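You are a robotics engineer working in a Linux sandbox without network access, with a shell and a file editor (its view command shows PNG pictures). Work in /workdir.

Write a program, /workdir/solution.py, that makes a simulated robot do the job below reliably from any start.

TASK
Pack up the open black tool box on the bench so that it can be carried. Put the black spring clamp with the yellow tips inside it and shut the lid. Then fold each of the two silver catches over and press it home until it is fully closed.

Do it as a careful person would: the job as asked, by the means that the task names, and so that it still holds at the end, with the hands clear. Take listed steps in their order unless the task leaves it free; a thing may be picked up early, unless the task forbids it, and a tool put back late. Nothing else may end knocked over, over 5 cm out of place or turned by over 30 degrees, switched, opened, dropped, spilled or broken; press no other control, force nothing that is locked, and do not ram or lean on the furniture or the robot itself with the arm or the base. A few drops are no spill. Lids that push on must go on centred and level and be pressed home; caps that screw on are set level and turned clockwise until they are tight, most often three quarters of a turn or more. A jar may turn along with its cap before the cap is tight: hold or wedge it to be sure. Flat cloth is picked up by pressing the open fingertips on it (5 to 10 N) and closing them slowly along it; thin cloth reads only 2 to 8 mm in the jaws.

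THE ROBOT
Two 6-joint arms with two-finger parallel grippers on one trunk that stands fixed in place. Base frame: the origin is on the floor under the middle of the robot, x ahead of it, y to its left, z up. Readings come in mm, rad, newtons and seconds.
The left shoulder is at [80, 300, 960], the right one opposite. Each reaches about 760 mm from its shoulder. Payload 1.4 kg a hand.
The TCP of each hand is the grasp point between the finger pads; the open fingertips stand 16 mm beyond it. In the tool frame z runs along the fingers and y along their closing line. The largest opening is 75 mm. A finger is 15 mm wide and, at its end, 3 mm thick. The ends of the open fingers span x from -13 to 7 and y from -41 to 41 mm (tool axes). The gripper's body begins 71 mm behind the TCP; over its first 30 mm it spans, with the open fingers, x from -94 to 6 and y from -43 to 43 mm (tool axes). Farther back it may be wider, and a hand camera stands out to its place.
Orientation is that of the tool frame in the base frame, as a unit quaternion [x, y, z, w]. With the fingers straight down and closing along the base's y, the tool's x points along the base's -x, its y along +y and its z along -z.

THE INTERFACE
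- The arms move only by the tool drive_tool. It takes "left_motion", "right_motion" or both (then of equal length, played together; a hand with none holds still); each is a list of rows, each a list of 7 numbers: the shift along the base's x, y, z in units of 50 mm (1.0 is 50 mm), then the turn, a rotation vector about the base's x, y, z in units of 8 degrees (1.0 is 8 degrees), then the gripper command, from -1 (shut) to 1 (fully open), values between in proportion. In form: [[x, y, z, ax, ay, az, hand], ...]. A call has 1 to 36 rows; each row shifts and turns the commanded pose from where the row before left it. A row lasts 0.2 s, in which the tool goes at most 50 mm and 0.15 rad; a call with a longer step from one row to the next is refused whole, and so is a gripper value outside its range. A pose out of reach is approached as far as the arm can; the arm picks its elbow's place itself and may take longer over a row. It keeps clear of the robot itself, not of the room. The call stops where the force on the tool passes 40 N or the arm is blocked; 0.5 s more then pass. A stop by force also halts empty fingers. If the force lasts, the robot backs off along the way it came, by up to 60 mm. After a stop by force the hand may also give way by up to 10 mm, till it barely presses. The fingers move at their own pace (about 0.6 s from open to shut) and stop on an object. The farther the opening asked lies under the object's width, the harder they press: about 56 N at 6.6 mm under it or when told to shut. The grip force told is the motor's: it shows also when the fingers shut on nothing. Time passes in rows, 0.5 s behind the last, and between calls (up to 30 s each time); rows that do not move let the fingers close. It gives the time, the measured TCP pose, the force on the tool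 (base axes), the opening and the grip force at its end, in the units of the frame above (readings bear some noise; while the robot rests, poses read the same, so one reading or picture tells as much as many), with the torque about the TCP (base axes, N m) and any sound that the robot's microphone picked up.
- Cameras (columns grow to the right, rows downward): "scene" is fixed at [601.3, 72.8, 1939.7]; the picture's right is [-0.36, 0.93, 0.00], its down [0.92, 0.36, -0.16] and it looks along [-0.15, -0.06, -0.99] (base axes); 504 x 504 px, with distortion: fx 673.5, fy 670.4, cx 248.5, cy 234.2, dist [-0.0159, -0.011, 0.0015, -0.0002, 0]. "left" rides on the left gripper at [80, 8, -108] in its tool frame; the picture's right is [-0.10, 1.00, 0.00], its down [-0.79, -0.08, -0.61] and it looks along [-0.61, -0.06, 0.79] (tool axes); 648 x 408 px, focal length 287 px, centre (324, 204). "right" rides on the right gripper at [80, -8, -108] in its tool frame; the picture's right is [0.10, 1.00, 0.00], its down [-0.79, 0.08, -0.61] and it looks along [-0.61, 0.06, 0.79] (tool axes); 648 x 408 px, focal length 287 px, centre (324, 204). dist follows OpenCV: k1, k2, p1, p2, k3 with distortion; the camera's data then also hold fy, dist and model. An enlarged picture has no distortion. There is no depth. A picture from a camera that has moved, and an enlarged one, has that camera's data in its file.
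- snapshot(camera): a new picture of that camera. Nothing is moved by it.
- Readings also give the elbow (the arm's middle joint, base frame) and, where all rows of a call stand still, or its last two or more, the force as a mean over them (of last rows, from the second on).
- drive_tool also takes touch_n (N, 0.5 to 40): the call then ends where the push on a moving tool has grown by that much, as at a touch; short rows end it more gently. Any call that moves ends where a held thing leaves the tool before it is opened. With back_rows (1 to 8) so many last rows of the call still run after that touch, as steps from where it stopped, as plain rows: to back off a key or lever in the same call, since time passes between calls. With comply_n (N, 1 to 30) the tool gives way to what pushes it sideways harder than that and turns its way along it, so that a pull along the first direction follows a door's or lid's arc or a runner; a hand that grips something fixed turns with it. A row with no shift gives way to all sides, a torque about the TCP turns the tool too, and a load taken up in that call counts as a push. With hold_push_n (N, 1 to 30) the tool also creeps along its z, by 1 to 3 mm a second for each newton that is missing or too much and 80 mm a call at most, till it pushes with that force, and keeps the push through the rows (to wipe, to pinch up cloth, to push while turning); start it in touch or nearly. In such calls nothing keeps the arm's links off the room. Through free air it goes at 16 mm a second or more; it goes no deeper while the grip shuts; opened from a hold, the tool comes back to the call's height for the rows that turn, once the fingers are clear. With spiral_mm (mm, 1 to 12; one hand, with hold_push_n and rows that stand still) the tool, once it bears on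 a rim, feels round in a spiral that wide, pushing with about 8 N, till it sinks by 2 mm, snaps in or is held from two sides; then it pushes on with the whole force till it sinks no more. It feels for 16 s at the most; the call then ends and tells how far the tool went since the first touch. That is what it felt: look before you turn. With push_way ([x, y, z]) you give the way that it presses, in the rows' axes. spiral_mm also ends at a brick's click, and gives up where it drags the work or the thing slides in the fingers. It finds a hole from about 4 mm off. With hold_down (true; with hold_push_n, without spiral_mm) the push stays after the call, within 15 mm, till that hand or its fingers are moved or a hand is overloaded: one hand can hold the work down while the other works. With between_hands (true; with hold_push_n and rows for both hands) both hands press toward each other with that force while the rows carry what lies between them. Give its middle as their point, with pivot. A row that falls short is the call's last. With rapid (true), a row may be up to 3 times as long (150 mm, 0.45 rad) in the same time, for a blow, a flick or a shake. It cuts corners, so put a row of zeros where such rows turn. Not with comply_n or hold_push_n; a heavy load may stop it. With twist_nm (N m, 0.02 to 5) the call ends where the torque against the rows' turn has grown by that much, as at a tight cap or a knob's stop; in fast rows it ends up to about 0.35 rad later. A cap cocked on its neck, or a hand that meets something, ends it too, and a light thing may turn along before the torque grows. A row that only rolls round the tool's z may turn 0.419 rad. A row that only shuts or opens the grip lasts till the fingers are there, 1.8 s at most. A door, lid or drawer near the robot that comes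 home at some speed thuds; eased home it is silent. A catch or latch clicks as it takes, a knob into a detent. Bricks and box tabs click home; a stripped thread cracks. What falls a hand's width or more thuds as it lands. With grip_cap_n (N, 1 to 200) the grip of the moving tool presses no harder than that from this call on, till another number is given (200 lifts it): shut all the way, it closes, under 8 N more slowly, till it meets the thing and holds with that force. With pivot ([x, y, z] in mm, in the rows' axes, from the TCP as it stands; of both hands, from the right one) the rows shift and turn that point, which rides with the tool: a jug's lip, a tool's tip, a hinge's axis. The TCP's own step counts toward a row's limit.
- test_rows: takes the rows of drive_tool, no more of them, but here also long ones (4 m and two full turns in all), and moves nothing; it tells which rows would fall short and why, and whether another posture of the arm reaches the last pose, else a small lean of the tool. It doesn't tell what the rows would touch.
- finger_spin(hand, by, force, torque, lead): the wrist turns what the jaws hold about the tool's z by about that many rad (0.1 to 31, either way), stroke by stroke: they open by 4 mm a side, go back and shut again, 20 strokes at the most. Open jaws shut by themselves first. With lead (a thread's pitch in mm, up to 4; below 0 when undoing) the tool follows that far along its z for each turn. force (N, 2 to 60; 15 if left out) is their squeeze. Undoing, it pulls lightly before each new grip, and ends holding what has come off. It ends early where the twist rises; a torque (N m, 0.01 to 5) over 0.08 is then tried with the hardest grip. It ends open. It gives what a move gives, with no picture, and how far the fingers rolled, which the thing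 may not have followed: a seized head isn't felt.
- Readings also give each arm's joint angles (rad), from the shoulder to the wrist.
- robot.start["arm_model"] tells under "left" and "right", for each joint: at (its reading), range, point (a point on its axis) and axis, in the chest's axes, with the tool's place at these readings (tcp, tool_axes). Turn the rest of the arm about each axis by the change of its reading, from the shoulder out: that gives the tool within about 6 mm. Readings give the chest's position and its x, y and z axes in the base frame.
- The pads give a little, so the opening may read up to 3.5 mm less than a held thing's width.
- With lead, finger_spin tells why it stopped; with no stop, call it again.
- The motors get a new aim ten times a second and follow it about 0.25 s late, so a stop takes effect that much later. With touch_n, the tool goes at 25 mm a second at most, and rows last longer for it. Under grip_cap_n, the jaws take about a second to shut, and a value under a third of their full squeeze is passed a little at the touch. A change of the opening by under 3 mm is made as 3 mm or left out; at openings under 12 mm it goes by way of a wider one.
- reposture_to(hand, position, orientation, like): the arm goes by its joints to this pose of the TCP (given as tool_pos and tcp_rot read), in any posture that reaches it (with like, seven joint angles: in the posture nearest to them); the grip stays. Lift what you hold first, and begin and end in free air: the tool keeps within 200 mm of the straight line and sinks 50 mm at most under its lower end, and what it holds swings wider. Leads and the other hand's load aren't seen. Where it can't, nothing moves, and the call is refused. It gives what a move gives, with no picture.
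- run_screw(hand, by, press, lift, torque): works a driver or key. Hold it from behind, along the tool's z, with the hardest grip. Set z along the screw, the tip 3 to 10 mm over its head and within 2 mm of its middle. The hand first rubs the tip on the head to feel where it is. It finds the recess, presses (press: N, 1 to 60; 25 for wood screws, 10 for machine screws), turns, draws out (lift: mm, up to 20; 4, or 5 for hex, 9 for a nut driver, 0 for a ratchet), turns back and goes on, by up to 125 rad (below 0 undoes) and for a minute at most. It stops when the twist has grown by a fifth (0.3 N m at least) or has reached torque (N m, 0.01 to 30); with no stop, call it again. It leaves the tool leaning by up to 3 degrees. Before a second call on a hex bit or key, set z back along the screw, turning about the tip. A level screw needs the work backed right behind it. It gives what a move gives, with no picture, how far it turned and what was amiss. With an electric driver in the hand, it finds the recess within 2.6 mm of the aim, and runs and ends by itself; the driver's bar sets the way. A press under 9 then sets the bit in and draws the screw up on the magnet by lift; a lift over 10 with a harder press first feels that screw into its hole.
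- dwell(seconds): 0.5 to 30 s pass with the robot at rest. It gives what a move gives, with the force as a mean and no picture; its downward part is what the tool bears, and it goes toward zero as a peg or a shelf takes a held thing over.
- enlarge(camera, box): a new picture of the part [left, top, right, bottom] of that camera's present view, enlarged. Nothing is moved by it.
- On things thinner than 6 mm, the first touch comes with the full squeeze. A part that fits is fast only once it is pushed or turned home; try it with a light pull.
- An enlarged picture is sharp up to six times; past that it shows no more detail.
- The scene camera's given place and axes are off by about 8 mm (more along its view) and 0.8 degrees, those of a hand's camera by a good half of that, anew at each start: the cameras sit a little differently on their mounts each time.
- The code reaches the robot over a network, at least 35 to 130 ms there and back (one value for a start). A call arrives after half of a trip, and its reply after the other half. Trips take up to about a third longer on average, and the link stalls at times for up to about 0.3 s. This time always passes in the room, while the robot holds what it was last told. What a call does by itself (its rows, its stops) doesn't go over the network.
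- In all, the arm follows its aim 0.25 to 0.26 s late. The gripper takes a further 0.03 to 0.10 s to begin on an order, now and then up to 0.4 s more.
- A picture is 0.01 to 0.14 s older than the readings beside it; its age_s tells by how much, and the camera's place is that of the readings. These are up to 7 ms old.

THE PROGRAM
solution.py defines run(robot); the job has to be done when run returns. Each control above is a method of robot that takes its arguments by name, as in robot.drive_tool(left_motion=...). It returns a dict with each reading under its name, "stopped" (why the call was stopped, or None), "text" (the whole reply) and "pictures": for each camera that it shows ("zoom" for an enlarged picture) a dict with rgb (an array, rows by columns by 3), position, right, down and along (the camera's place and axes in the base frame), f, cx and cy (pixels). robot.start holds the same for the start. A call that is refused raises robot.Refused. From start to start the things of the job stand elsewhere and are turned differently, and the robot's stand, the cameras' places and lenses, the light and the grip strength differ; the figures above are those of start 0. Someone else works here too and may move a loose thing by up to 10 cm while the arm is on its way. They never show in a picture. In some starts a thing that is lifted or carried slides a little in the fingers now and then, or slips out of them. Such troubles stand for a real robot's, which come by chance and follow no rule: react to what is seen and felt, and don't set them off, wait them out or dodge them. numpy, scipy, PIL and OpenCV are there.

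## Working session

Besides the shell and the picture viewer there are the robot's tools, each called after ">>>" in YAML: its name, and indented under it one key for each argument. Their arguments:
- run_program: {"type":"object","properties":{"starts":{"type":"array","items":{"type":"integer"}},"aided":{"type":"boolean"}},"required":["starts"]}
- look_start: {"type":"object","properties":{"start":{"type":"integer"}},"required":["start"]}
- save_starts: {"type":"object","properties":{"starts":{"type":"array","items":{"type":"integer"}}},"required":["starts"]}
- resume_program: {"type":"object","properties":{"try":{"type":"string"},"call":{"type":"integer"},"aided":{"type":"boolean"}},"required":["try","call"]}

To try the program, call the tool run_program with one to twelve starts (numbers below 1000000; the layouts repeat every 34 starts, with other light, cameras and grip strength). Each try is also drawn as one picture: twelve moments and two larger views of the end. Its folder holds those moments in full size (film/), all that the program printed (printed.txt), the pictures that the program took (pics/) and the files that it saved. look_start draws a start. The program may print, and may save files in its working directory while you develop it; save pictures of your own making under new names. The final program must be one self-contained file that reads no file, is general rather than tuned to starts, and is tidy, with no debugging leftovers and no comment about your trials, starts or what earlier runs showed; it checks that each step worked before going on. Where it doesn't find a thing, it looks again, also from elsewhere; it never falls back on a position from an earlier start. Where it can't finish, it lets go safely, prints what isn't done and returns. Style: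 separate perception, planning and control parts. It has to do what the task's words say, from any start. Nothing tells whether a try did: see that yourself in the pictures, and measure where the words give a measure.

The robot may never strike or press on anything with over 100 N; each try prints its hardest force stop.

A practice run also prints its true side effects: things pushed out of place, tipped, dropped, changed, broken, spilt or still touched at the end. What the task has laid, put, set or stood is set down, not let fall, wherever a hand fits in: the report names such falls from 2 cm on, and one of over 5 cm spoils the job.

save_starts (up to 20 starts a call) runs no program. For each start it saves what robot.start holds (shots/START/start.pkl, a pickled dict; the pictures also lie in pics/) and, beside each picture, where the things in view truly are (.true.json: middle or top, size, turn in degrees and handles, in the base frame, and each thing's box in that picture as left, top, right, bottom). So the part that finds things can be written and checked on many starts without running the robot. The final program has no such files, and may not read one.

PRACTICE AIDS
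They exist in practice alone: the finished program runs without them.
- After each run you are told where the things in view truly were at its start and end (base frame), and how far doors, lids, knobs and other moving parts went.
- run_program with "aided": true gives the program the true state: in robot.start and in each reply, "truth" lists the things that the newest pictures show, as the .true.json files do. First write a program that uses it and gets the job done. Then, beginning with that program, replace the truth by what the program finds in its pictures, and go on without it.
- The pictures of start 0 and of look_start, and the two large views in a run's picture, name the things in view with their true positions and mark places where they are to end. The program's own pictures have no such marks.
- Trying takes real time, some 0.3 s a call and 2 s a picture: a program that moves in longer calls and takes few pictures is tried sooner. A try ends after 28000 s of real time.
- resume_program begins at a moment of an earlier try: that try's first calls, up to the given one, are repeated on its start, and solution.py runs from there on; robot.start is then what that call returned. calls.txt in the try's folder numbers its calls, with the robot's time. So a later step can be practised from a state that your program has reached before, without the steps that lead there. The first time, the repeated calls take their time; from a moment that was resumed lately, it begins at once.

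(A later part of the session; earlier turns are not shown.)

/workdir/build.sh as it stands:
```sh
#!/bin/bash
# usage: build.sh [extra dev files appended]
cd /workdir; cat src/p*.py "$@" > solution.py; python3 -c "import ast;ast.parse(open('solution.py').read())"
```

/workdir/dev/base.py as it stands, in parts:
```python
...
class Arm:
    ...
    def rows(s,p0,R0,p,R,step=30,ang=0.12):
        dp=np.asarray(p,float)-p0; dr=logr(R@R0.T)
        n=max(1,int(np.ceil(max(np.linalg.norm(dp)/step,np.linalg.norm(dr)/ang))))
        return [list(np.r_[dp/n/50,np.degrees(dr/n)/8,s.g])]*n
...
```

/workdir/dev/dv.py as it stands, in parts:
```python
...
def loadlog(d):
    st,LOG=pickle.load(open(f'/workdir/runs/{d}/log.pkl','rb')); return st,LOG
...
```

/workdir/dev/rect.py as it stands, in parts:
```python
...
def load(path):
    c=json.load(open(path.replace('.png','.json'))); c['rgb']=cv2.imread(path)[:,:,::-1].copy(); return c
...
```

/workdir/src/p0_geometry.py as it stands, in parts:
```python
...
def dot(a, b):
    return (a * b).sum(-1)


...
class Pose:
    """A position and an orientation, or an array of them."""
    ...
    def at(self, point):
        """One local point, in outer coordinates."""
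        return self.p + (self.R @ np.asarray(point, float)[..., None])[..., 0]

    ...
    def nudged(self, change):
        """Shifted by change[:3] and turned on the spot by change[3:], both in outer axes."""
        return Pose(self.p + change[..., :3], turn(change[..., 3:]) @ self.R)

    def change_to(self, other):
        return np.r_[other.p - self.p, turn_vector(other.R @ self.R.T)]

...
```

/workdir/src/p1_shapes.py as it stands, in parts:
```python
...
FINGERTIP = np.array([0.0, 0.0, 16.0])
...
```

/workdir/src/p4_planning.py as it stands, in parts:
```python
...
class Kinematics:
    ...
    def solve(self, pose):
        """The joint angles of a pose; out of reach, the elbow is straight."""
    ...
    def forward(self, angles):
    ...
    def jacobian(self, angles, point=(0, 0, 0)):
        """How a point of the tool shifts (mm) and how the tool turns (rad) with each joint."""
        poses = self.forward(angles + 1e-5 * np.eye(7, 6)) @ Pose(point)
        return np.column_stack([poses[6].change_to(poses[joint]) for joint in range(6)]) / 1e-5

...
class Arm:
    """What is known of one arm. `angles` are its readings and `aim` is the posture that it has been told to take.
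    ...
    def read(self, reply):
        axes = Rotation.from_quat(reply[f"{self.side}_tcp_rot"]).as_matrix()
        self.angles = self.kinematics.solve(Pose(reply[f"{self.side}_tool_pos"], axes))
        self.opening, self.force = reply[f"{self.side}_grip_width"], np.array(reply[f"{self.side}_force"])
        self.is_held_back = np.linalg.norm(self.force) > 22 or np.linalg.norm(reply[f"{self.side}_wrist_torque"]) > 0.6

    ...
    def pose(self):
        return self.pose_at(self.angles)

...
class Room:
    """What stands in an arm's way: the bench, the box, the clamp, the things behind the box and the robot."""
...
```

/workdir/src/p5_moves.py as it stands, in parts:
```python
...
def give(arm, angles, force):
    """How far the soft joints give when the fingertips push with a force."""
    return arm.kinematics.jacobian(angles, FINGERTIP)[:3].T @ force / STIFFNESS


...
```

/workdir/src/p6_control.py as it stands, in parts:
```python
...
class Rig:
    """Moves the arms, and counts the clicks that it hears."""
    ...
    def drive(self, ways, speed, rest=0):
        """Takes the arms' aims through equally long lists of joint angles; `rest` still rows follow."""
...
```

```bash
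cd /workdir && cat > dev/e7.py <<'EOF'


import pickle
def run(robot):
    np.set_printoptions(precision=1, suppress=True, linewidth=200)
    st, _ = pickle.load(open('/workdir/runs/016_start14/log.pkl', 'rb')); C = {c['n']: c for c in pickle.load(open('/workdir/runs/016_start14/calls.pkl', 'rb'))}
    arms = [Arm(st, s) for s in ('left', 'right')]; room = Room(arms); rig = Rig(robot, room)
    for a in arms: a.read(robot.start); a.aim = C[131]['aims'][a.side]; a.grip = 0
    def show(t):
        print(t, *[f"{a.side[0]} {a.pose.at(FINGERTIP)} F {a.force.round()} off {np.linalg.norm(a.kinematics.forward(a.aim).p - a.kinematics.forward(a.angles).p):.0f} dq {np.degrees(a.aim-a.angles)[[0,4]]}" for a in arms])
    show('start'); ways = {arms[0]: -Y, arms[1]: Y}
    def tip(arm): return arm.kinematics.forward(arm.angles) @ Pose(FINGERTIP)
    tips = {a: tip(a) for a in arms}; opts = {}
    class R:
        Refused = robot.Refused
        def drive_tool(s, **k):
            k = {a: [[r[0], 0, *r[2:]] for r in rows] + [[0, 0, 0, 0, 0, 0, -1]] * 4 for a, rows in k.items()}
            return robot.drive_tool(**k, **opts)
    rig.robot = R()
    try:
        for n in range(7):
            for arm, way in ways.items():
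                e = tip(arm).change_to(tips[arm]); slide = np.r_[0.6 * (e[:3] - way * dot(e[:3], way)), 0.3 * e[3:]]
                step = [arm.aim + give(arm, arm.angles, 2.5 * way) + np.linalg.solve(arm.kinematics.jacobian(arm.angles, FINGERTIP), slide)]
                opts.update(hold_push_n=min(16.5 + 2.5 * n, 30), push_way=way.tolist())
                rig.drive({arm: step}, 10, rest=2); show(opts['hold_push_n'])
    except Mishap as e: print(e)
EOF
./build.sh dev/e7.py
```

```text
(no output)
```

>>> resume_program:
  try: "016_start14"
  call: 131
  aided: true

```text
start 14: the program ran to its end; ended at 253 s after 5 calls; force stops 0; side effects: tool box lid is still touched; tool box catch left is still touched; picture: runs/023_start14/film.png
truly, at the start (base frame, mm): spring clamp middle [590.0, 146.0, 872.0], turned 11.0 degrees; tool box middle [620.0, -35.0, 921.0], turned 180.0 degrees; tool box lid middle [620.0, -209.0, 1079.0], turned to 105.0 degrees (shut 0.0, open 105.0); tool box left catch middle [732.0, 105.0, 939.0], turned to 100.0 degrees (shut 0.0, open 100.0); tool box right catch middle [508.0, 105.0, 939.0], turned to 100.0 degrees (shut 0.0, open 100.0); low e tuning peg middle [533.0, -415.0, 939.0], turned to -180.0 degrees (shut -180.0, open 180.0); microfibre cloth middle [465.0, -507.0, 863.0], its own corners [[537.0, -587.0, 863.0], [544.0, -440.0, 866.0], [397.0, -430.0, 866.0], [390.0, -577.0, 864.0]], 100% lying open; b tuning peg middle [647.0, -365.0, 939.0], turned to -90.0 degrees (shut -180.0, open 180.0); top e tuning peg middle [647.0, -415.0, 939.0], turned to 0.0 degrees (shut -180.0, open 180.0); cork neck rest middle [590.0, -580.0, 893.0], turned 90.0 degrees; label printer plug middle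 [750.0, -180.0, 872.0], turned 90.0 degrees; marker pen middle [780.0, 150.0, 869.0], turned 90.0 degrees
truly, at the end (base frame, mm): tool box middle [641.0, -32.0, 921.0], turned 179.0 degrees; tool box lid middle [641.0, -29.0, 1026.0], turned to -0.0 degrees (shut 0.0, open 105.0); tool box left catch middle [755.0, 78.0, 986.0], turned to -0.0 degrees (shut 0.0, open 100.0); tool box right catch middle [531.0, 83.0, 986.0], turned to 0.0 degrees (shut 0.0, open 100.0); label printer plug middle [750.0, -180.0, 872.0], turned 90.0 degrees; marker pen middle [780.0, 150.0, 869.0], turned 90.0 degrees; label printer cord middle [854.0, -214.0, 869.0]; cd mailer middle [920.0, 90.0, 875.0], turned 94.0 degrees; d tuning peg middle [533.0, -315.0, 939.0], turned to 90.0 degrees (shut -180.0, open 180.0); top e tuning peg middle [647.0, -415.0, 939.0], turned to 0.0 degrees (shut -180.0, open 180.0); label printer lid middle [981.0, -280.0, 948.0], turned to -0.0 degrees (shut 0.0, open 95.0); low e tuning peg middle [533.0, -415.0, 939.0], turned to -180.0 degrees (shut -180.0, open 180.0); label printer middle [1045.0, -280.0, 901.0], turned 90.0 degrees; label printer text dial middle [1055.0, -285.0, 952.0], turned to 0.0 degrees (shut 0.0, open 110.0); label printer print key middle [1075.0, -228.0, 947.0], slid to -0.0 (shut 0.0, open 3.0); label printer power switch middle [1050.0, -340.0, 948.0], turned to -7.0 degrees (shut -7.0, open 7.0)
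truly, parts that move: tool box lid turns from 0 (shut) to 105 (open) degrees: 105 at the start, -0 to 105 on the way, -0 at the end; tool box left catch turns from 0 (shut) to 100 (open) degrees: 100 at the start, -0 to 100 on the way, -0 at the end; tool box right catch turns from 0 (shut) to 100 (open) degrees: 100 at the start, 0 to 100 on the way, 0 at the end; low e tuning peg turns from -180 (shut) to 180 (open) degrees: -180 at the start, -180 to -180 on the way, -180 at the end; b tuning peg turns from -180 (shut) to 180 (open) degrees: -90 at the start, -90 to -90 on the way, -90 at the end; top e tuning peg turns from -180 (shut) to 180 (open) degrees: 0 at the start, 0 to 0 on the way, 0 at the end; d tuning peg turns from -180 (shut) to 180 (open) degrees: 90 at the start, 90 to 90 on the way, 90 at the end; label printer lid turns from 0 (shut) to 95 (open) degrees: -0 at the start, -0 to -0 on the way, -0 at the end
start l [ 732.4   71.8 1026.2] F [-9. 13.  1.] off 78 dq [-5.7  4. ] r [ 739.1 -129.1 1009.7] F [ -6. -12.   0.] off 83 dq [ 6. -5.]
16.5 l [ 733.    69.  1026.8] F [-10.  16.  -0.] off 94 dq [-6.6  6.1] r [ 739.8 -129.6 1009.8] F [ -4. -13.   1.] off 83 dq [ 6.  -5.2]
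16.5 l [ 733.1   69.1 1026.8] F [-10.  17.  -0.] off 94 dq [-6.6  6.1] r [ 739.5 -128.3 1009.6] F [-14. -18.   0.] off 100 dq [ 7.1 -6.8]
19.0 l [ 734.3   66.4 1027.1] F [-10.  19.  -1.] off 111 dq [-7.6  7.8] r [ 740.1 -128.8 1010.1] F [ -5. -15.   0.] off 101 dq [ 7.1 -7. ]
19.0 l [ 734.5   66.4 1027.1] F [-9. 18. -1.] off 111 dq [-7.6  7.8] r [ 739.6 -127.8 1010.5] F [ -7. -18.  -1.] off 117 dq [ 8.2 -8.7]
a move was cut short (stopped in row 9 (left hand): the arm was blocked (hand on something outside); the commanded pose is now the measured one)
```

```bash
cd /workdir
cd dev; cat > fr.py <<'EOF'
from dv import *
import sys
for run in sys.argv[1:]:
    st,LOG=loadlog(run); C=pickle.load(open(f'/workdir/runs/{run}/calls.pkl','rb'))
    for side in ('left','right'):
        a=Arm(st,side); k=a.kinematics; cmd=k.forward(a.angles); rows=[]
        for c in C:
            q0=a.angles.copy(); a.read(c['rep'])
            if c['rep']['stopped']: break
            R=c['rows'].get(side+'_motion')
            if not R: continue
            qs=[k.solve(cmd)]
            for r in np.array(R): cmd=cmd.nudged(np.r_[r[:3]*50,np.radians(r[3:6]*8)]); qs.append(k.solve(cmd))
            qs=np.array(qs)
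            if c.get('press') or np.abs(qs[-1]-qs[0]).max()<1e-4: continue
            d=qs[-1]-qs[max(0,len(qs)-4)]; J=k.jacobian(a.angles)
            rows.append((qs[-1]-a.angles,d,a.angles-q0,J[2],qs[-1]-qs[0]))
        E,D,M,Jz,T=map(np.array,zip(*rows)); out=f'{run} {side[0]} n{len(E)}'
        for j in range(6):
            ok=(np.abs(M[:,j])>.003)&(np.abs(D[:,j])>.002)&(np.sign(D[:,j])==np.sign(T[:,j]))
            A=np.c_[np.sign(D[ok,j]),np.ones(ok.sum()),Jz[ok,j]/500]; y=E[ok,j]; w=np.ones(len(y))
            for _ in range(8):
                x=np.linalg.solve((A*w[:,None]).T@A+np.diag([1e-6,1e-3,.3]),(A*w[:,None]).T@y); w=1/(1+((y-A@x)/.002)**2)
            out+=f' | {x[0]*1e3:.1f} {x[1]*1e3:.0f} {x[2]*1e3:.0f} s{np.median(np.abs(y-A@x))*1e3:.1f}'
        print(out)
EOF
python3 fr.py 016_start7 016_start14 016_start21 016_start31
```

```text
016_start7 l n43 | 3.9 -0 -0 s1.4 | 11.5 1 1 s5.1 | 6.3 -0 -1 s6.6 | 4.6 -3 0 s9.1 | 8.5 0 2 s1.2 | 3.1 -0 -2 s3.9
016_start7 r n27 | 3.1 1 0 s1.3 | 10.2 1 2 s5.7 | 3.7 3 1 s6.0 | 10.2 -2 -1 s9.2 | 7.4 2 4 s1.5 | 6.7 -1 0 s2.4
016_start14 l n30 | 3.0 -0 -0 s1.0 | 14.9 -1 3 s2.4 | 6.2 0 2 s4.2 | 4.7 -2 -1 s6.1 | 6.5 3 0 s5.3 | 7.2 -1 0 s4.0
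016_start14 r n21 | 4.5 -1 -0 s0.9 | 9.1 -0 1 s4.5 | 5.1 -0 -1 s3.8 | 5.0 -3 2 s2.8 | 6.7 -1 2 s3.2 | 7.2 -0 -1 s2.0
016_start21 l n15 | 5.6 -3 -0 s3.2 | 14.6 -3 2 s4.2 | 13.1 5 0 s9.8 | -0.7 -2 1 s7.9 | 8.8 -3 0 s1.1 | 5.3 -3 -0 s1.2
016_start21 r n1 | 3.4 -0 0 s0.0 | 8.5 -0 0 s0.0 | 9.0 -0 0 s0.0 | 5.9 0 0 s0.0 | 0.0 0 0 snan | 8.4 0 0 s0.0
016_start31 l n33 | 3.6 -1 0 s1.3 | 11.6 3 4 s2.4 | 9.3 -3 1 s4.8 | 6.2 -5 0 s4.3 | 6.5 -1 1 s2.2 | 6.4 5 -1 s2.1
016_start31 r n25 | 3.7 -0 0 s1.2 | 11.2 2 0 s2.8 | 2.6 -1 -0 s5.4 | 7.3 -0 -1 s7.1 | 6.6 -1 2 s2.4 | 7.1 1 1 s2.6
numpy/_core/fromnumeric.py:3860: RuntimeWarning: Mean of empty slice.
  return _methods._mean(a, axis=axis, dtype=dtype,
numpy/_core/_methods.py:144: RuntimeWarning: invalid value encountered in scalar divide
  ret = ret.dtype.type(ret / rcount)
```

```bash
cd /workdir && wc -l src/*.py && cat build.sh
```

```text
  105 src/p0_geometry.py
   50 src/p1_shapes.py
  262 src/p2_vision.py
  111 src/p3_finding.py
  109 src/p3b_eyes.py
  261 src/p4_planning.py
  227 src/p5_moves.py
  122 src/p6_control.py
  277 src/p7_task.py
 1524 total
#!/bin/bash
# usage: build.sh [extra dev files appended]
cd /workdir; cat src/p*.py "$@" > solution.py; python3 -c "import ast;ast.parse(open('solution.py').read())"
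```

```bash
cd /workdir && cat src/p0_geometry.py src/p1_shapes.py src/p4_planning.py
```

```text
"""Packs the tool box: clamp in, lid shut, both catches folded over and pressed home.

Lengths are in mm. The box frame has its origin on the bench under the middle of the box,
x along the box, y toward the catches and z up. The clamp frame has its origin on the bench
under the clamp's rivet and x toward the jaws.
"""
from collections import namedtuple
from contextlib import suppress
from functools import partial

import cv2
import numpy as np
from scipy.spatial.transform import Rotation

# =============================================================================== geometry

X, Y, Z = np.eye(3)


def unit(v):
    v = np.asarray(v, float)
    return v / np.maximum(np.linalg.norm(v, axis=-1, keepdims=True), 1e-12)


def dot(a, b):
    return (a * b).sum(-1)


def turn(vector):
    """The rotation matrix of a rotation vector (rad)."""
    return Rotation.from_rotvec(vector).as_matrix()


def turn_vector(matrix):
    return Rotation.from_matrix(matrix).as_rotvec()


def grid(*axes):
    """All combinations of the given values, one in each row."""
    return np.stack([a.ravel() for a in np.meshgrid(*axes, indexing="ij")], -1).astype(float)


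def resample(corners, spacing):
    """Evenly spaced points along a polyline, and its direction at each."""
    corners = np.asarray(corners, float)
    ends = np.r_[0, np.cumsum(np.linalg.norm(np.diff(corners[:, :3], axis=0), axis=1))]
    count = max(1, round(ends[-1] / spacing))
    at = (np.arange(count) + 0.5) * ends[-1] / count
    points = np.stack([np.interp(at, ends, column) for column in corners.T], -1)
    return points, unit(np.diff(corners[:, :3], axis=0))[np.searchsorted(ends, at) - 1]


class Pose:
    """A position and an orientation, or an array of them."""

    def __init__(self, position=(0, 0, 0), axes=np.eye(3)):
        self.p = np.asarray(position, float)
        self.R = np.asarray(axes, float)

    @staticmethod
    def flat(x, y, z, yaw):
        return Pose((x, y, z), turn(yaw * Z))

    @property
    def yaw(self):
        return np.arctan2(self.R[..., 1, 0], self.R[..., 0, 0])

    def at(self, point):
        """One local point, in outer coordinates."""
        return self.p + (self.R @ np.asarray(point, float)[..., None])[..., 0]

    def place(self, points):
        """A list of local points, in outer coordinates."""
        return self.p[..., None, :] + np.asarray(points, float) @ np.swapaxes(self.R, -1, -2)

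    def local(self, points):
        """Outer points, in local coordinates."""
        return (points - self.p) @ self.R

    def __matmul__(self, inner):
        return Pose(self.at(inner.p), self.R @ inner.R)

    def __getitem__(self, index):
        return Pose(self.p[index], np.broadcast_to(self.R, self.p.shape + (3,))[index])

    def inverse(self):
        back = np.swapaxes(self.R, -1, -2)
        return Pose(-(back @ self.p[..., None])[..., 0], back)

    def shifted(self, shift):
        return Pose(self.p + shift, self.R)

    def nudged(self, change):
        """Shifted by change[:3] and turned on the spot by change[3:], both in outer axes."""
        return Pose(self.p + change[..., :3], turn(change[..., 3:]) @ self.R)

    def change_to(self, other):
        return np.r_[other.p - self.p, turn_vector(other.R @ self.R.T)]

    def distance_to(self, other, radius):
        """How far at most the points within a radius go on the way to another pose."""
        change = self.change_to(other)
        return np.linalg.norm(change[:3]) + radius * np.linalg.norm(change[3:])


# ================================================================================= shapes

BENCH_HEIGHT = 860.0
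BOX_HALF_LENGTH, BOX_HALF_WIDTH, BOX_HEIGHT, BOX_FLOOR = 196.0, 100.5, 121.5, 6.0
BOX_TAPER, BOX_WALL = 5.7, 4.0
LID_HINGE, LID_OPEN = (0.0, -106.0, 124.0), 105.0
LID_HALF_LENGTH, LID_DEPTH, LID_HEIGHT = 199.0, 207.0, 54.0
LID_HANDLE = (-85.0, 90.0, 50.0), (85.0, 120.0, 82.0)
CATCH_PLACES, CATCH_HINGE, CATCH_OPEN = (-112.0, 112.0), (107.0, 91.0), 100.0
CATCH_HALF_WIDTH, CATCH_LENGTH, CATCH_FACE = 16.6, 62.0, 7.0
FULL_OPENING = 75.0
FINGERTIP = np.array([0.0, 0.0, 16.0])

# A finger's sections: tool z, lowest tool x and thickness. Its other edge runs straight along FINGER_EDGE.
FINGER = np.array([(16, -5, 2.1), (8, -12.2, 3.6), (0, -18.7, 5.1), (-11, -25.5, 7), (-28, -36.6, 14.1),
                   (-42, -60, 20), (-52, -96, 21), (-66, -96, 21)])
FINGER_EDGE = 6.4

# Middle lines of one half of the clamp: x, y, z and radius.
CLAMP_ARM = np.array([(-70, 35, 12, 6), (-40, 28.5, 12, 7), (-15, 22, 12, 7), (5, 20, 12, 6.5), (33, 19.5, 12, 6.5),
                      (50, 14, 12, 6.5)])
CLAMP_SLEEVE = np.array([(-83, 40.3, 12, 7), (-38, 36.1, 12, 7)])
CLAMP_JAWS = np.array([(49, 0, 12, 8.5), (68, 0, 12, 8.5)])
CLAMP_LEVEL = 12.0
MIRROR = np.array([1, -1, 1, 1])


def lid_pose(box, angle):
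    """The lid's frame: origin on the hinge, y toward its front edge, z out of its top."""
    return box @ Pose(LID_HINGE, turn(np.radians(angle) * X))


def catch_pose(box, place, angle):
    """A catch's frame: origin on its hinge, z along the plate, y out of the face that is pressed."""
    return box @ Pose((place, *CATCH_HINGE), turn(-np.radians(angle) * X))


def finger_points(opening):
    """Points on the outer faces of both fingers, in the tool frame."""
    return np.array([(x, side * (opening / 2 + thickness), z)
                     for side in (-1, 1) for z, low, thickness in FINGER
                     for x in np.linspace(low, FINGER_EDGE, int((FINGER_EDGE - low) / 18) + 2)])


def clamp_balls():
    """The clamp as balls (x, y, z, radius) in its own frame."""
    lines = (CLAMP_ARM, CLAMP_ARM * MIRROR, CLAMP_SLEEVE, CLAMP_SLEEVE * MIRROR, CLAMP_JAWS)
    return np.vstack([resample(line, 9)[0] for line in lines] + [(0, y, CLAMP_LEVEL, 10) for y in (-6, 6)])


# =============================================================================== planning

JOINTS = [0, 1, 3, 4, 5, 6]
JOINT_MARGIN = np.radians(3)
TRAVEL_CLEARANCE = 30.0
CLUTTER_HEIGHT = 105.0
STIFFNESS = np.array([80e3, 80e3, 80e3, 10e3, 10e3, 10e3])  # of the joints, N mm / rad
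HARDEST_PUSH = 35.0  # N


class Mishap(Exception):
    """A step has gone wrong or cannot be done as things stand."""


class Kinematics:
    """One arm: a turning base, three parallel hinges, a sideways hinge and a roll."""

    def __init__(self, start, side):
        model = start["arm_model"][side]
        chest = Pose(start["chest position"], Rotation.from_matrix(np.transpose(start["chest axes"])).as_matrix())
        base, shoulder, elbow, hinge, swivel, roll = chest.place(model["point"])[JOINTS]
        axes = unit(model["axis"])[JOINTS] @ chest.R.T
        tool = chest @ Pose(model["tcp"], Rotation.from_matrix(np.transpose(model["tool_axes"])).as_matrix())
        wrist = swivel + axes[4] * dot(roll - swivel, axes[4])
        self.base = np.r_[base[:2], shoulder[2]]
        self.lengths = np.linalg.norm(np.diff([self.base, shoulder, elbow, hinge, wrist], axis=0), axis=1)
        self.wrist = tool.local(wrist)
        angles = self.solve(tool)
        signs = np.sign(dot(self.jacobian(angles)[3:].T, axes))
        travel = (np.array(model["range"]) - np.array(model["at"])[:, None])[JOINTS]
        self.low, self.high = np.sort(angles[:, None] + signs[:, None] * travel).T

    @staticmethod
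    def plane(swing):
        """The level direction in which the arm points, and the normal of its plane."""
        out = np.cos(swing)[..., None] * X + np.sin(swing)[..., None] * Y
        return out, np.cross(Z, out)

    def solve(self, pose):
        """The joint angles of a pose; out of reach, the elbow is straight."""
        offset, upper, fore, last = self.lengths
        wrist = pose.at(self.wrist) - self.base
        swing = np.arctan2(wrist[..., 1], wrist[..., 0])
        out, normal = self.plane(swing)
        x, z = pose.R[..., 0], pose.R[..., 2]
        link = unit(z - dot(z, normal)[..., None] * normal)
        ahead, up = dot(wrist - last * link, out) - offset, (wrist - last * link)[..., 2]
        elbow = np.arccos(np.clip((ahead ** 2 + up ** 2 - upper ** 2 - fore ** 2) / (2 * upper * fore), -1, 1))
        shoulder = np.arctan2(ahead, up) - np.arctan2(fore * np.sin(elbow), upper + fore * np.cos(elbow))
        pitch = (np.arctan2(dot(link, out), link[..., 2]) - shoulder - elbow + np.pi) % (2 * np.pi) - np.pi
        level = np.cross(normal, link)
        roll = np.arctan2(dot(np.cross(x, level), z), dot(x, level))
        return np.stack([swing, shoulder, elbow, pitch, -np.arcsin(dot(z, normal).clip(-1, 1)), roll], -1)

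    def links(self, angles):
        """The places of shoulder, elbow, last hinge and wrist."""
        out, _ = self.plane(angles[..., 0])
        slopes = np.cumsum(angles[..., 1:4], -1)[..., None]
        ways = np.concatenate([out[..., None, :], np.sin(slopes) * out[..., None, :] + np.cos(slopes) * Z], -2)
        return self.base + np.cumsum(self.lengths[:, None] * ways, -2)

    def forward(self, angles):
        _, normal = self.plane(angles[..., 0])
        places = self.links(angles)
        link = unit(places[..., 3, :] - places[..., 2, :])
        swivel, roll = angles[..., 4:5], angles[..., 5:6]
        z, level = np.cos(swivel) * link - np.sin(swivel) * normal, np.cross(normal, link)
        x = np.cos(roll) * level - np.sin(roll) * np.cross(z, level)
        axes = np.stack([x, np.cross(z, x), z], -1)
        return Pose(places[..., 3, :] - axes @ self.wrist, axes)

    def jacobian(self, angles, point=(0, 0, 0)):
        """How a point of the tool shifts (mm) and how the tool turns (rad) with each joint."""
        poses = self.forward(angles + 1e-5 * np.eye(7, 6)) @ Pose(point)
        return np.column_stack([poses[6].change_to(poses[joint]) for joint in range(6)]) / 1e-5

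    def margin(self, angles):
        """How far the joints are from their limits and the elbow from being straight (rad)."""
        return np.minimum(np.minimum(angles - self.low, self.high - angles).min(-1), (angles[..., 2] - 0.23) / 2)


def hand_balls(opening):
    """The hand as balls (x, y, z, radius) in the tool frame: fingers, body, motor, wrist and camera."""
    fingers = np.pad(finger_points(opening), ((0, 0), (0, 1)))
    body = grid(np.linspace(-90, 1, 5), np.linspace(-39, 39, 4), [-73, -92], [7])
    rest = [(-44, 0, -110, 31), (-44, 0, -135, 31), (-44, 0, -170, 44), (88, 8, -120, 21)]
    return np.vstack([fingers, body, rest, grid([0, 20, 40, 60], [6], [-122], [9])])


ROUGH_HAND = np.array([(-10, 0, -20, 50), (-44, 0, -85, 70), (-44, 0, -170, 44), (88, 8, -120, 21)], float)
NO_BALLS = np.zeros((0, 4))


def place_balls(pose, balls):
    centres = pose.place(balls[:, :3])
    return np.concatenate([centres, np.broadcast_to(balls[:, 3:], centres.shape[:-1] + (1,))], -1)


def ball_gap(balls, others):
    """The least gap between two sets of balls."""
    apart = np.linalg.norm(balls[..., :, None, :3] - others[..., None, :, :3], axis=-1)
    return (apart - balls[..., :, None, 3] - others[..., None, :, 3]).min((-1, -2), initial=1e3)


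def block_distance(points, low, high):
    """Signed distance from an upright block."""
    low, high = np.array(low), np.array(high)
    excess = np.abs(points - (low + high) / 2) - (high - low) / 2
    return np.linalg.norm(np.maximum(excess, 0), axis=-1) + np.minimum(excess.max(-1), 0)


class Arm:
    """What is known of one arm. `angles` are its readings and `aim` is the posture that it has been told to take.

    The hand truly lies off its readings by `shift` and by `wrist_error` in its last joints.
    """

    def __init__(self, start, side):
        self.side, self.kinematics = side, Kinematics(start, side)
        self.shift, self.wrist_error = np.zeros(3), np.zeros(6)
        self.read(start)
        self.aim, self.grip, self.load = self.angles, FULL_OPENING, NO_BALLS
        self.mount, self.mount_support = self.pose.inverse() @ View(start["pictures"][side]).pose, 0.0

    def read(self, reply):
        axes = Rotation.from_quat(reply[f"{self.side}_tcp_rot"]).as_matrix()
        self.angles = self.kinematics.solve(Pose(reply[f"{self.side}_tool_pos"], axes))
        self.opening, self.force = reply[f"{self.side}_grip_width"], np.array(reply[f"{self.side}_force"])
        self.is_held_back = np.linalg.norm(self.force) > 22 or np.linalg.norm(reply[f"{self.side}_wrist_torque"]) > 0.6

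    @property
    def pose(self):
        return self.pose_at(self.angles)

    def pose_at(self, angles):
        return Pose(self.kinematics.forward(angles).p + self.shift, self.kinematics.forward(angles + self.wrist_error).R)

    def angles_for(self, pose):
        axes = self.kinematics.forward(self.kinematics.solve(pose) - self.wrist_error).R
        return self.kinematics.solve(Pose(pose.p - self.shift, axes))

    def margin(self, angles):
        """How far the joints are from their limits, as read and truly: a nearly straight elbow bends the wrist more."""
        true = angles + self.wrist_error
        true[..., 3] += 0.036 / np.maximum(angles[..., 2], 0.1)
        return np.minimum(self.kinematics.margin(angles), self.kinematics.margin(true))

    def correct(self, pose):
        """Takes this as the hand's true pose at its present readings."""
        self.shift = pose.p - self.kinematics.forward(self.angles).p
        axes = self.kinematics.jacobian(self.angles)[3:, 3:]
        for _ in range(2):
            self.wrist_error[3:] += np.linalg.solve(axes.T @ axes + 0.2 * np.eye(3), axes.T @ self.pose.change_to(pose)[3:])

    def balls(self, angles, hand):
        """The arm's links, the motor that stands out from its wrist and the given balls of its hand."""
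        at = np.array([0.5, 0.75, 1, 1.2, 1.4, 1.6, 1.8, 2, 2.5, 3])
        joints, (_, normal) = self.kinematics.links(angles), self.kinematics.plane(angles[..., 0])
        centres = np.clip(1 - np.abs(at[:, None] - np.arange(4)), 0, 1) @ joints + self.shift
        centres[..., -1, :] += 45 * np.cross(unit(joints[..., 3, :] - joints[..., 2, :]), normal)
        links = np.concatenate([centres, np.full(centres.shape[:-1] + (1,), 44.0)], -1)
        return np.concatenate([place_balls(self.pose_at(angles), hand), links], -2)


class Room:
    """What stands in an arm's way: the bench, the box, the clamp, the things behind the box and the robot."""

    def __init__(self, arms, box=None):
        self.arms, self.box, self.clamp, self.litter = arms, box, None, NO_BALLS
        self.lid, self.catches = LID_OPEN, [CATCH_OPEN, CATCH_OPEN]

    def is_in_box(self, point):
        return bool((np.abs(self.box.local(point)[:2]) < (BOX_HALF_LENGTH, BOX_HALF_WIDTH)).all())

    def distance(self, points, without=()):
        """How far points are from the nearest part of the room; parts may be left out by name."""
        local = self.box.local(points)
        size = np.array([BOX_HALF_LENGTH, BOX_HALF_WIDTH, BOX_HEIGHT])
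        inner = size[:2] - BOX_WALL - BOX_TAPER / 2
        cover = lid_pose(Pose(), self.lid).local(local)
        parts = {
            "bench": local[..., 2],
            "box": np.maximum(block_distance(local, size * [-1, -1, 0], size),
                              -block_distance(local, (*-inner, -1e3), (*inner, 1e3))),
            "lid": np.minimum(block_distance(cover, (-LID_HALF_LENGTH, 2, 0), (LID_HALF_LENGTH, LID_DEPTH, LID_HEIGHT)),
                              block_distance(cover, *LID_HANDLE)),
            "clutter": np.minimum(block_distance(local, (-280, -900, 0), (600, -size[1] - 60, CLUTTER_HEIGHT)),
                                  block_distance(local, (size[0] + 20, -900, 0), (600, 0, CLUTTER_HEIGHT))),
            "trunk": block_distance(points, (-150, -400, 0), (130, 400, 930)),
        }
        for index, (place, angle) in enumerate(zip(CATCH_PLACES, self.catches)):
            plate = catch_pose(Pose(), place, angle).local(local)
            parts[f"catch {index}"] = block_distance(plate, (-CATCH_HALF_WIDTH - 2, 0, -8),
                                                     (CATCH_HALF_WIDTH + 2, CATCH_FACE + 6, CATCH_LENGTH + 4))
        if self.clamp is not None:
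            parts["clamp"] = block_distance(self.clamp.local(points), (-86, -47, 0), (69, 47, 24))
        return np.min([distance for name, distance in parts.items() if name not in without], axis=0)

    def gap(self, balls, without=()):
        return (self.distance(balls[..., :3], without) - balls[..., 3]).min(-1)

    def clearance(self, arm, angles, hand=None, without=()):
        """How clear of the room and of the other arm these postures are, by default with the hand as it is."""
        if hand is None:
            hand = np.vstack([hand_balls(max(arm.opening, arm.grip)), arm.load])
        other = self.arms[arm is self.arms[0]]
        apart = ball_gap(arm.balls(angles, ROUGH_HAND), other.balls(other.angles, ROUGH_HAND))
        return np.minimum(self.gap(arm.balls(angles, hand), without), apart - 10)


def tool_axes(tilts, headings, rolls):
    """Tool orientations: leaning from straight down by a tilt toward a heading, then rolled (degrees)."""
    tilt, heading, roll = grid(tilts, headings, rolls).T
    return Rotation.from_euler("ZYZ", np.c_[heading, 180 - tilt, roll], degrees=True).as_matrix()


def any_tool_axes(step):
    """Orientations all over the lower half, and a little above it, about `step` degrees apart."""
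    return np.concatenate([
        tool_axes([tilt], np.linspace(0, 360, max(1, round(360 * np.sin(np.radians(tilt)) / step)), endpoint=False),
                  np.arange(0, 360, step)) for tilt in np.arange(0, 101, step)])


def between(start, end, step=0.04):
    """Joint angles at short steps from one posture to another, without the first."""
    count = int(np.abs(end - start).max() / step) + 1
    return start + (end - start) * (np.arange(1, count + 1) / count)[:, None]


def plan_route(room, arm, goal):
    """Postures through which the arm gets to a goal posture in the clear."""
    start, kinematics = arm.angles, arm.kinematics
    ends = np.array([start, goal])
    tips, near = kinematics.forward(ends).p, room.clearance(arm, ends) - 2

    def is_free(first, last):
        angles = between(first, last)
        away = np.linalg.norm(kinematics.forward(angles).p[:, None] - tips, axis=-1)
        needed = np.minimum(TRAVEL_CLEARANCE, (near + 0.2 * np.maximum(away - 20, 0)).min(1))
        return all((room.clearance(arm, angles[part::4]) > needed[part::4]).all() for part in range(min(4, len(angles))))

    if is_free(start, goal):
        return [goal]
    random = np.random.default_rng(0)
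    stops = start + random.random((1500, 1)) * (goal - start)
    stops += random.normal(size=stops.shape) * random.uniform(0.05, 0.6, (len(stops), 1))
    stops = stops[arm.margin(stops) > JOINT_MARGIN]
    stops = stops[room.clearance(arm, stops) > TRAVEL_CLEARANCE]
    detour = (np.linalg.norm(stops[:, None] - ends, axis=-1)
              + np.linalg.norm(kinematics.forward(stops).p[:, None] - tips, axis=-1) / 200).sum(1)
    after_start, before_goal = [], []
    for stop in stops[np.argsort(detour)]:
        reached, leads_on = is_free(start, stop), is_free(stop, goal)
        if reached and leads_on:
            return [stop, goal]
        if reached or leads_on:
            for other in (before_goal if reached else after_start)[:12]:
                if is_free(stop, other):
                    return [stop, other, goal] if reached else [other, stop, goal]
            (after_start if reached else before_goal).append(stop)
    raise Mishap(f"no free way for the {arm.side} arm")
```

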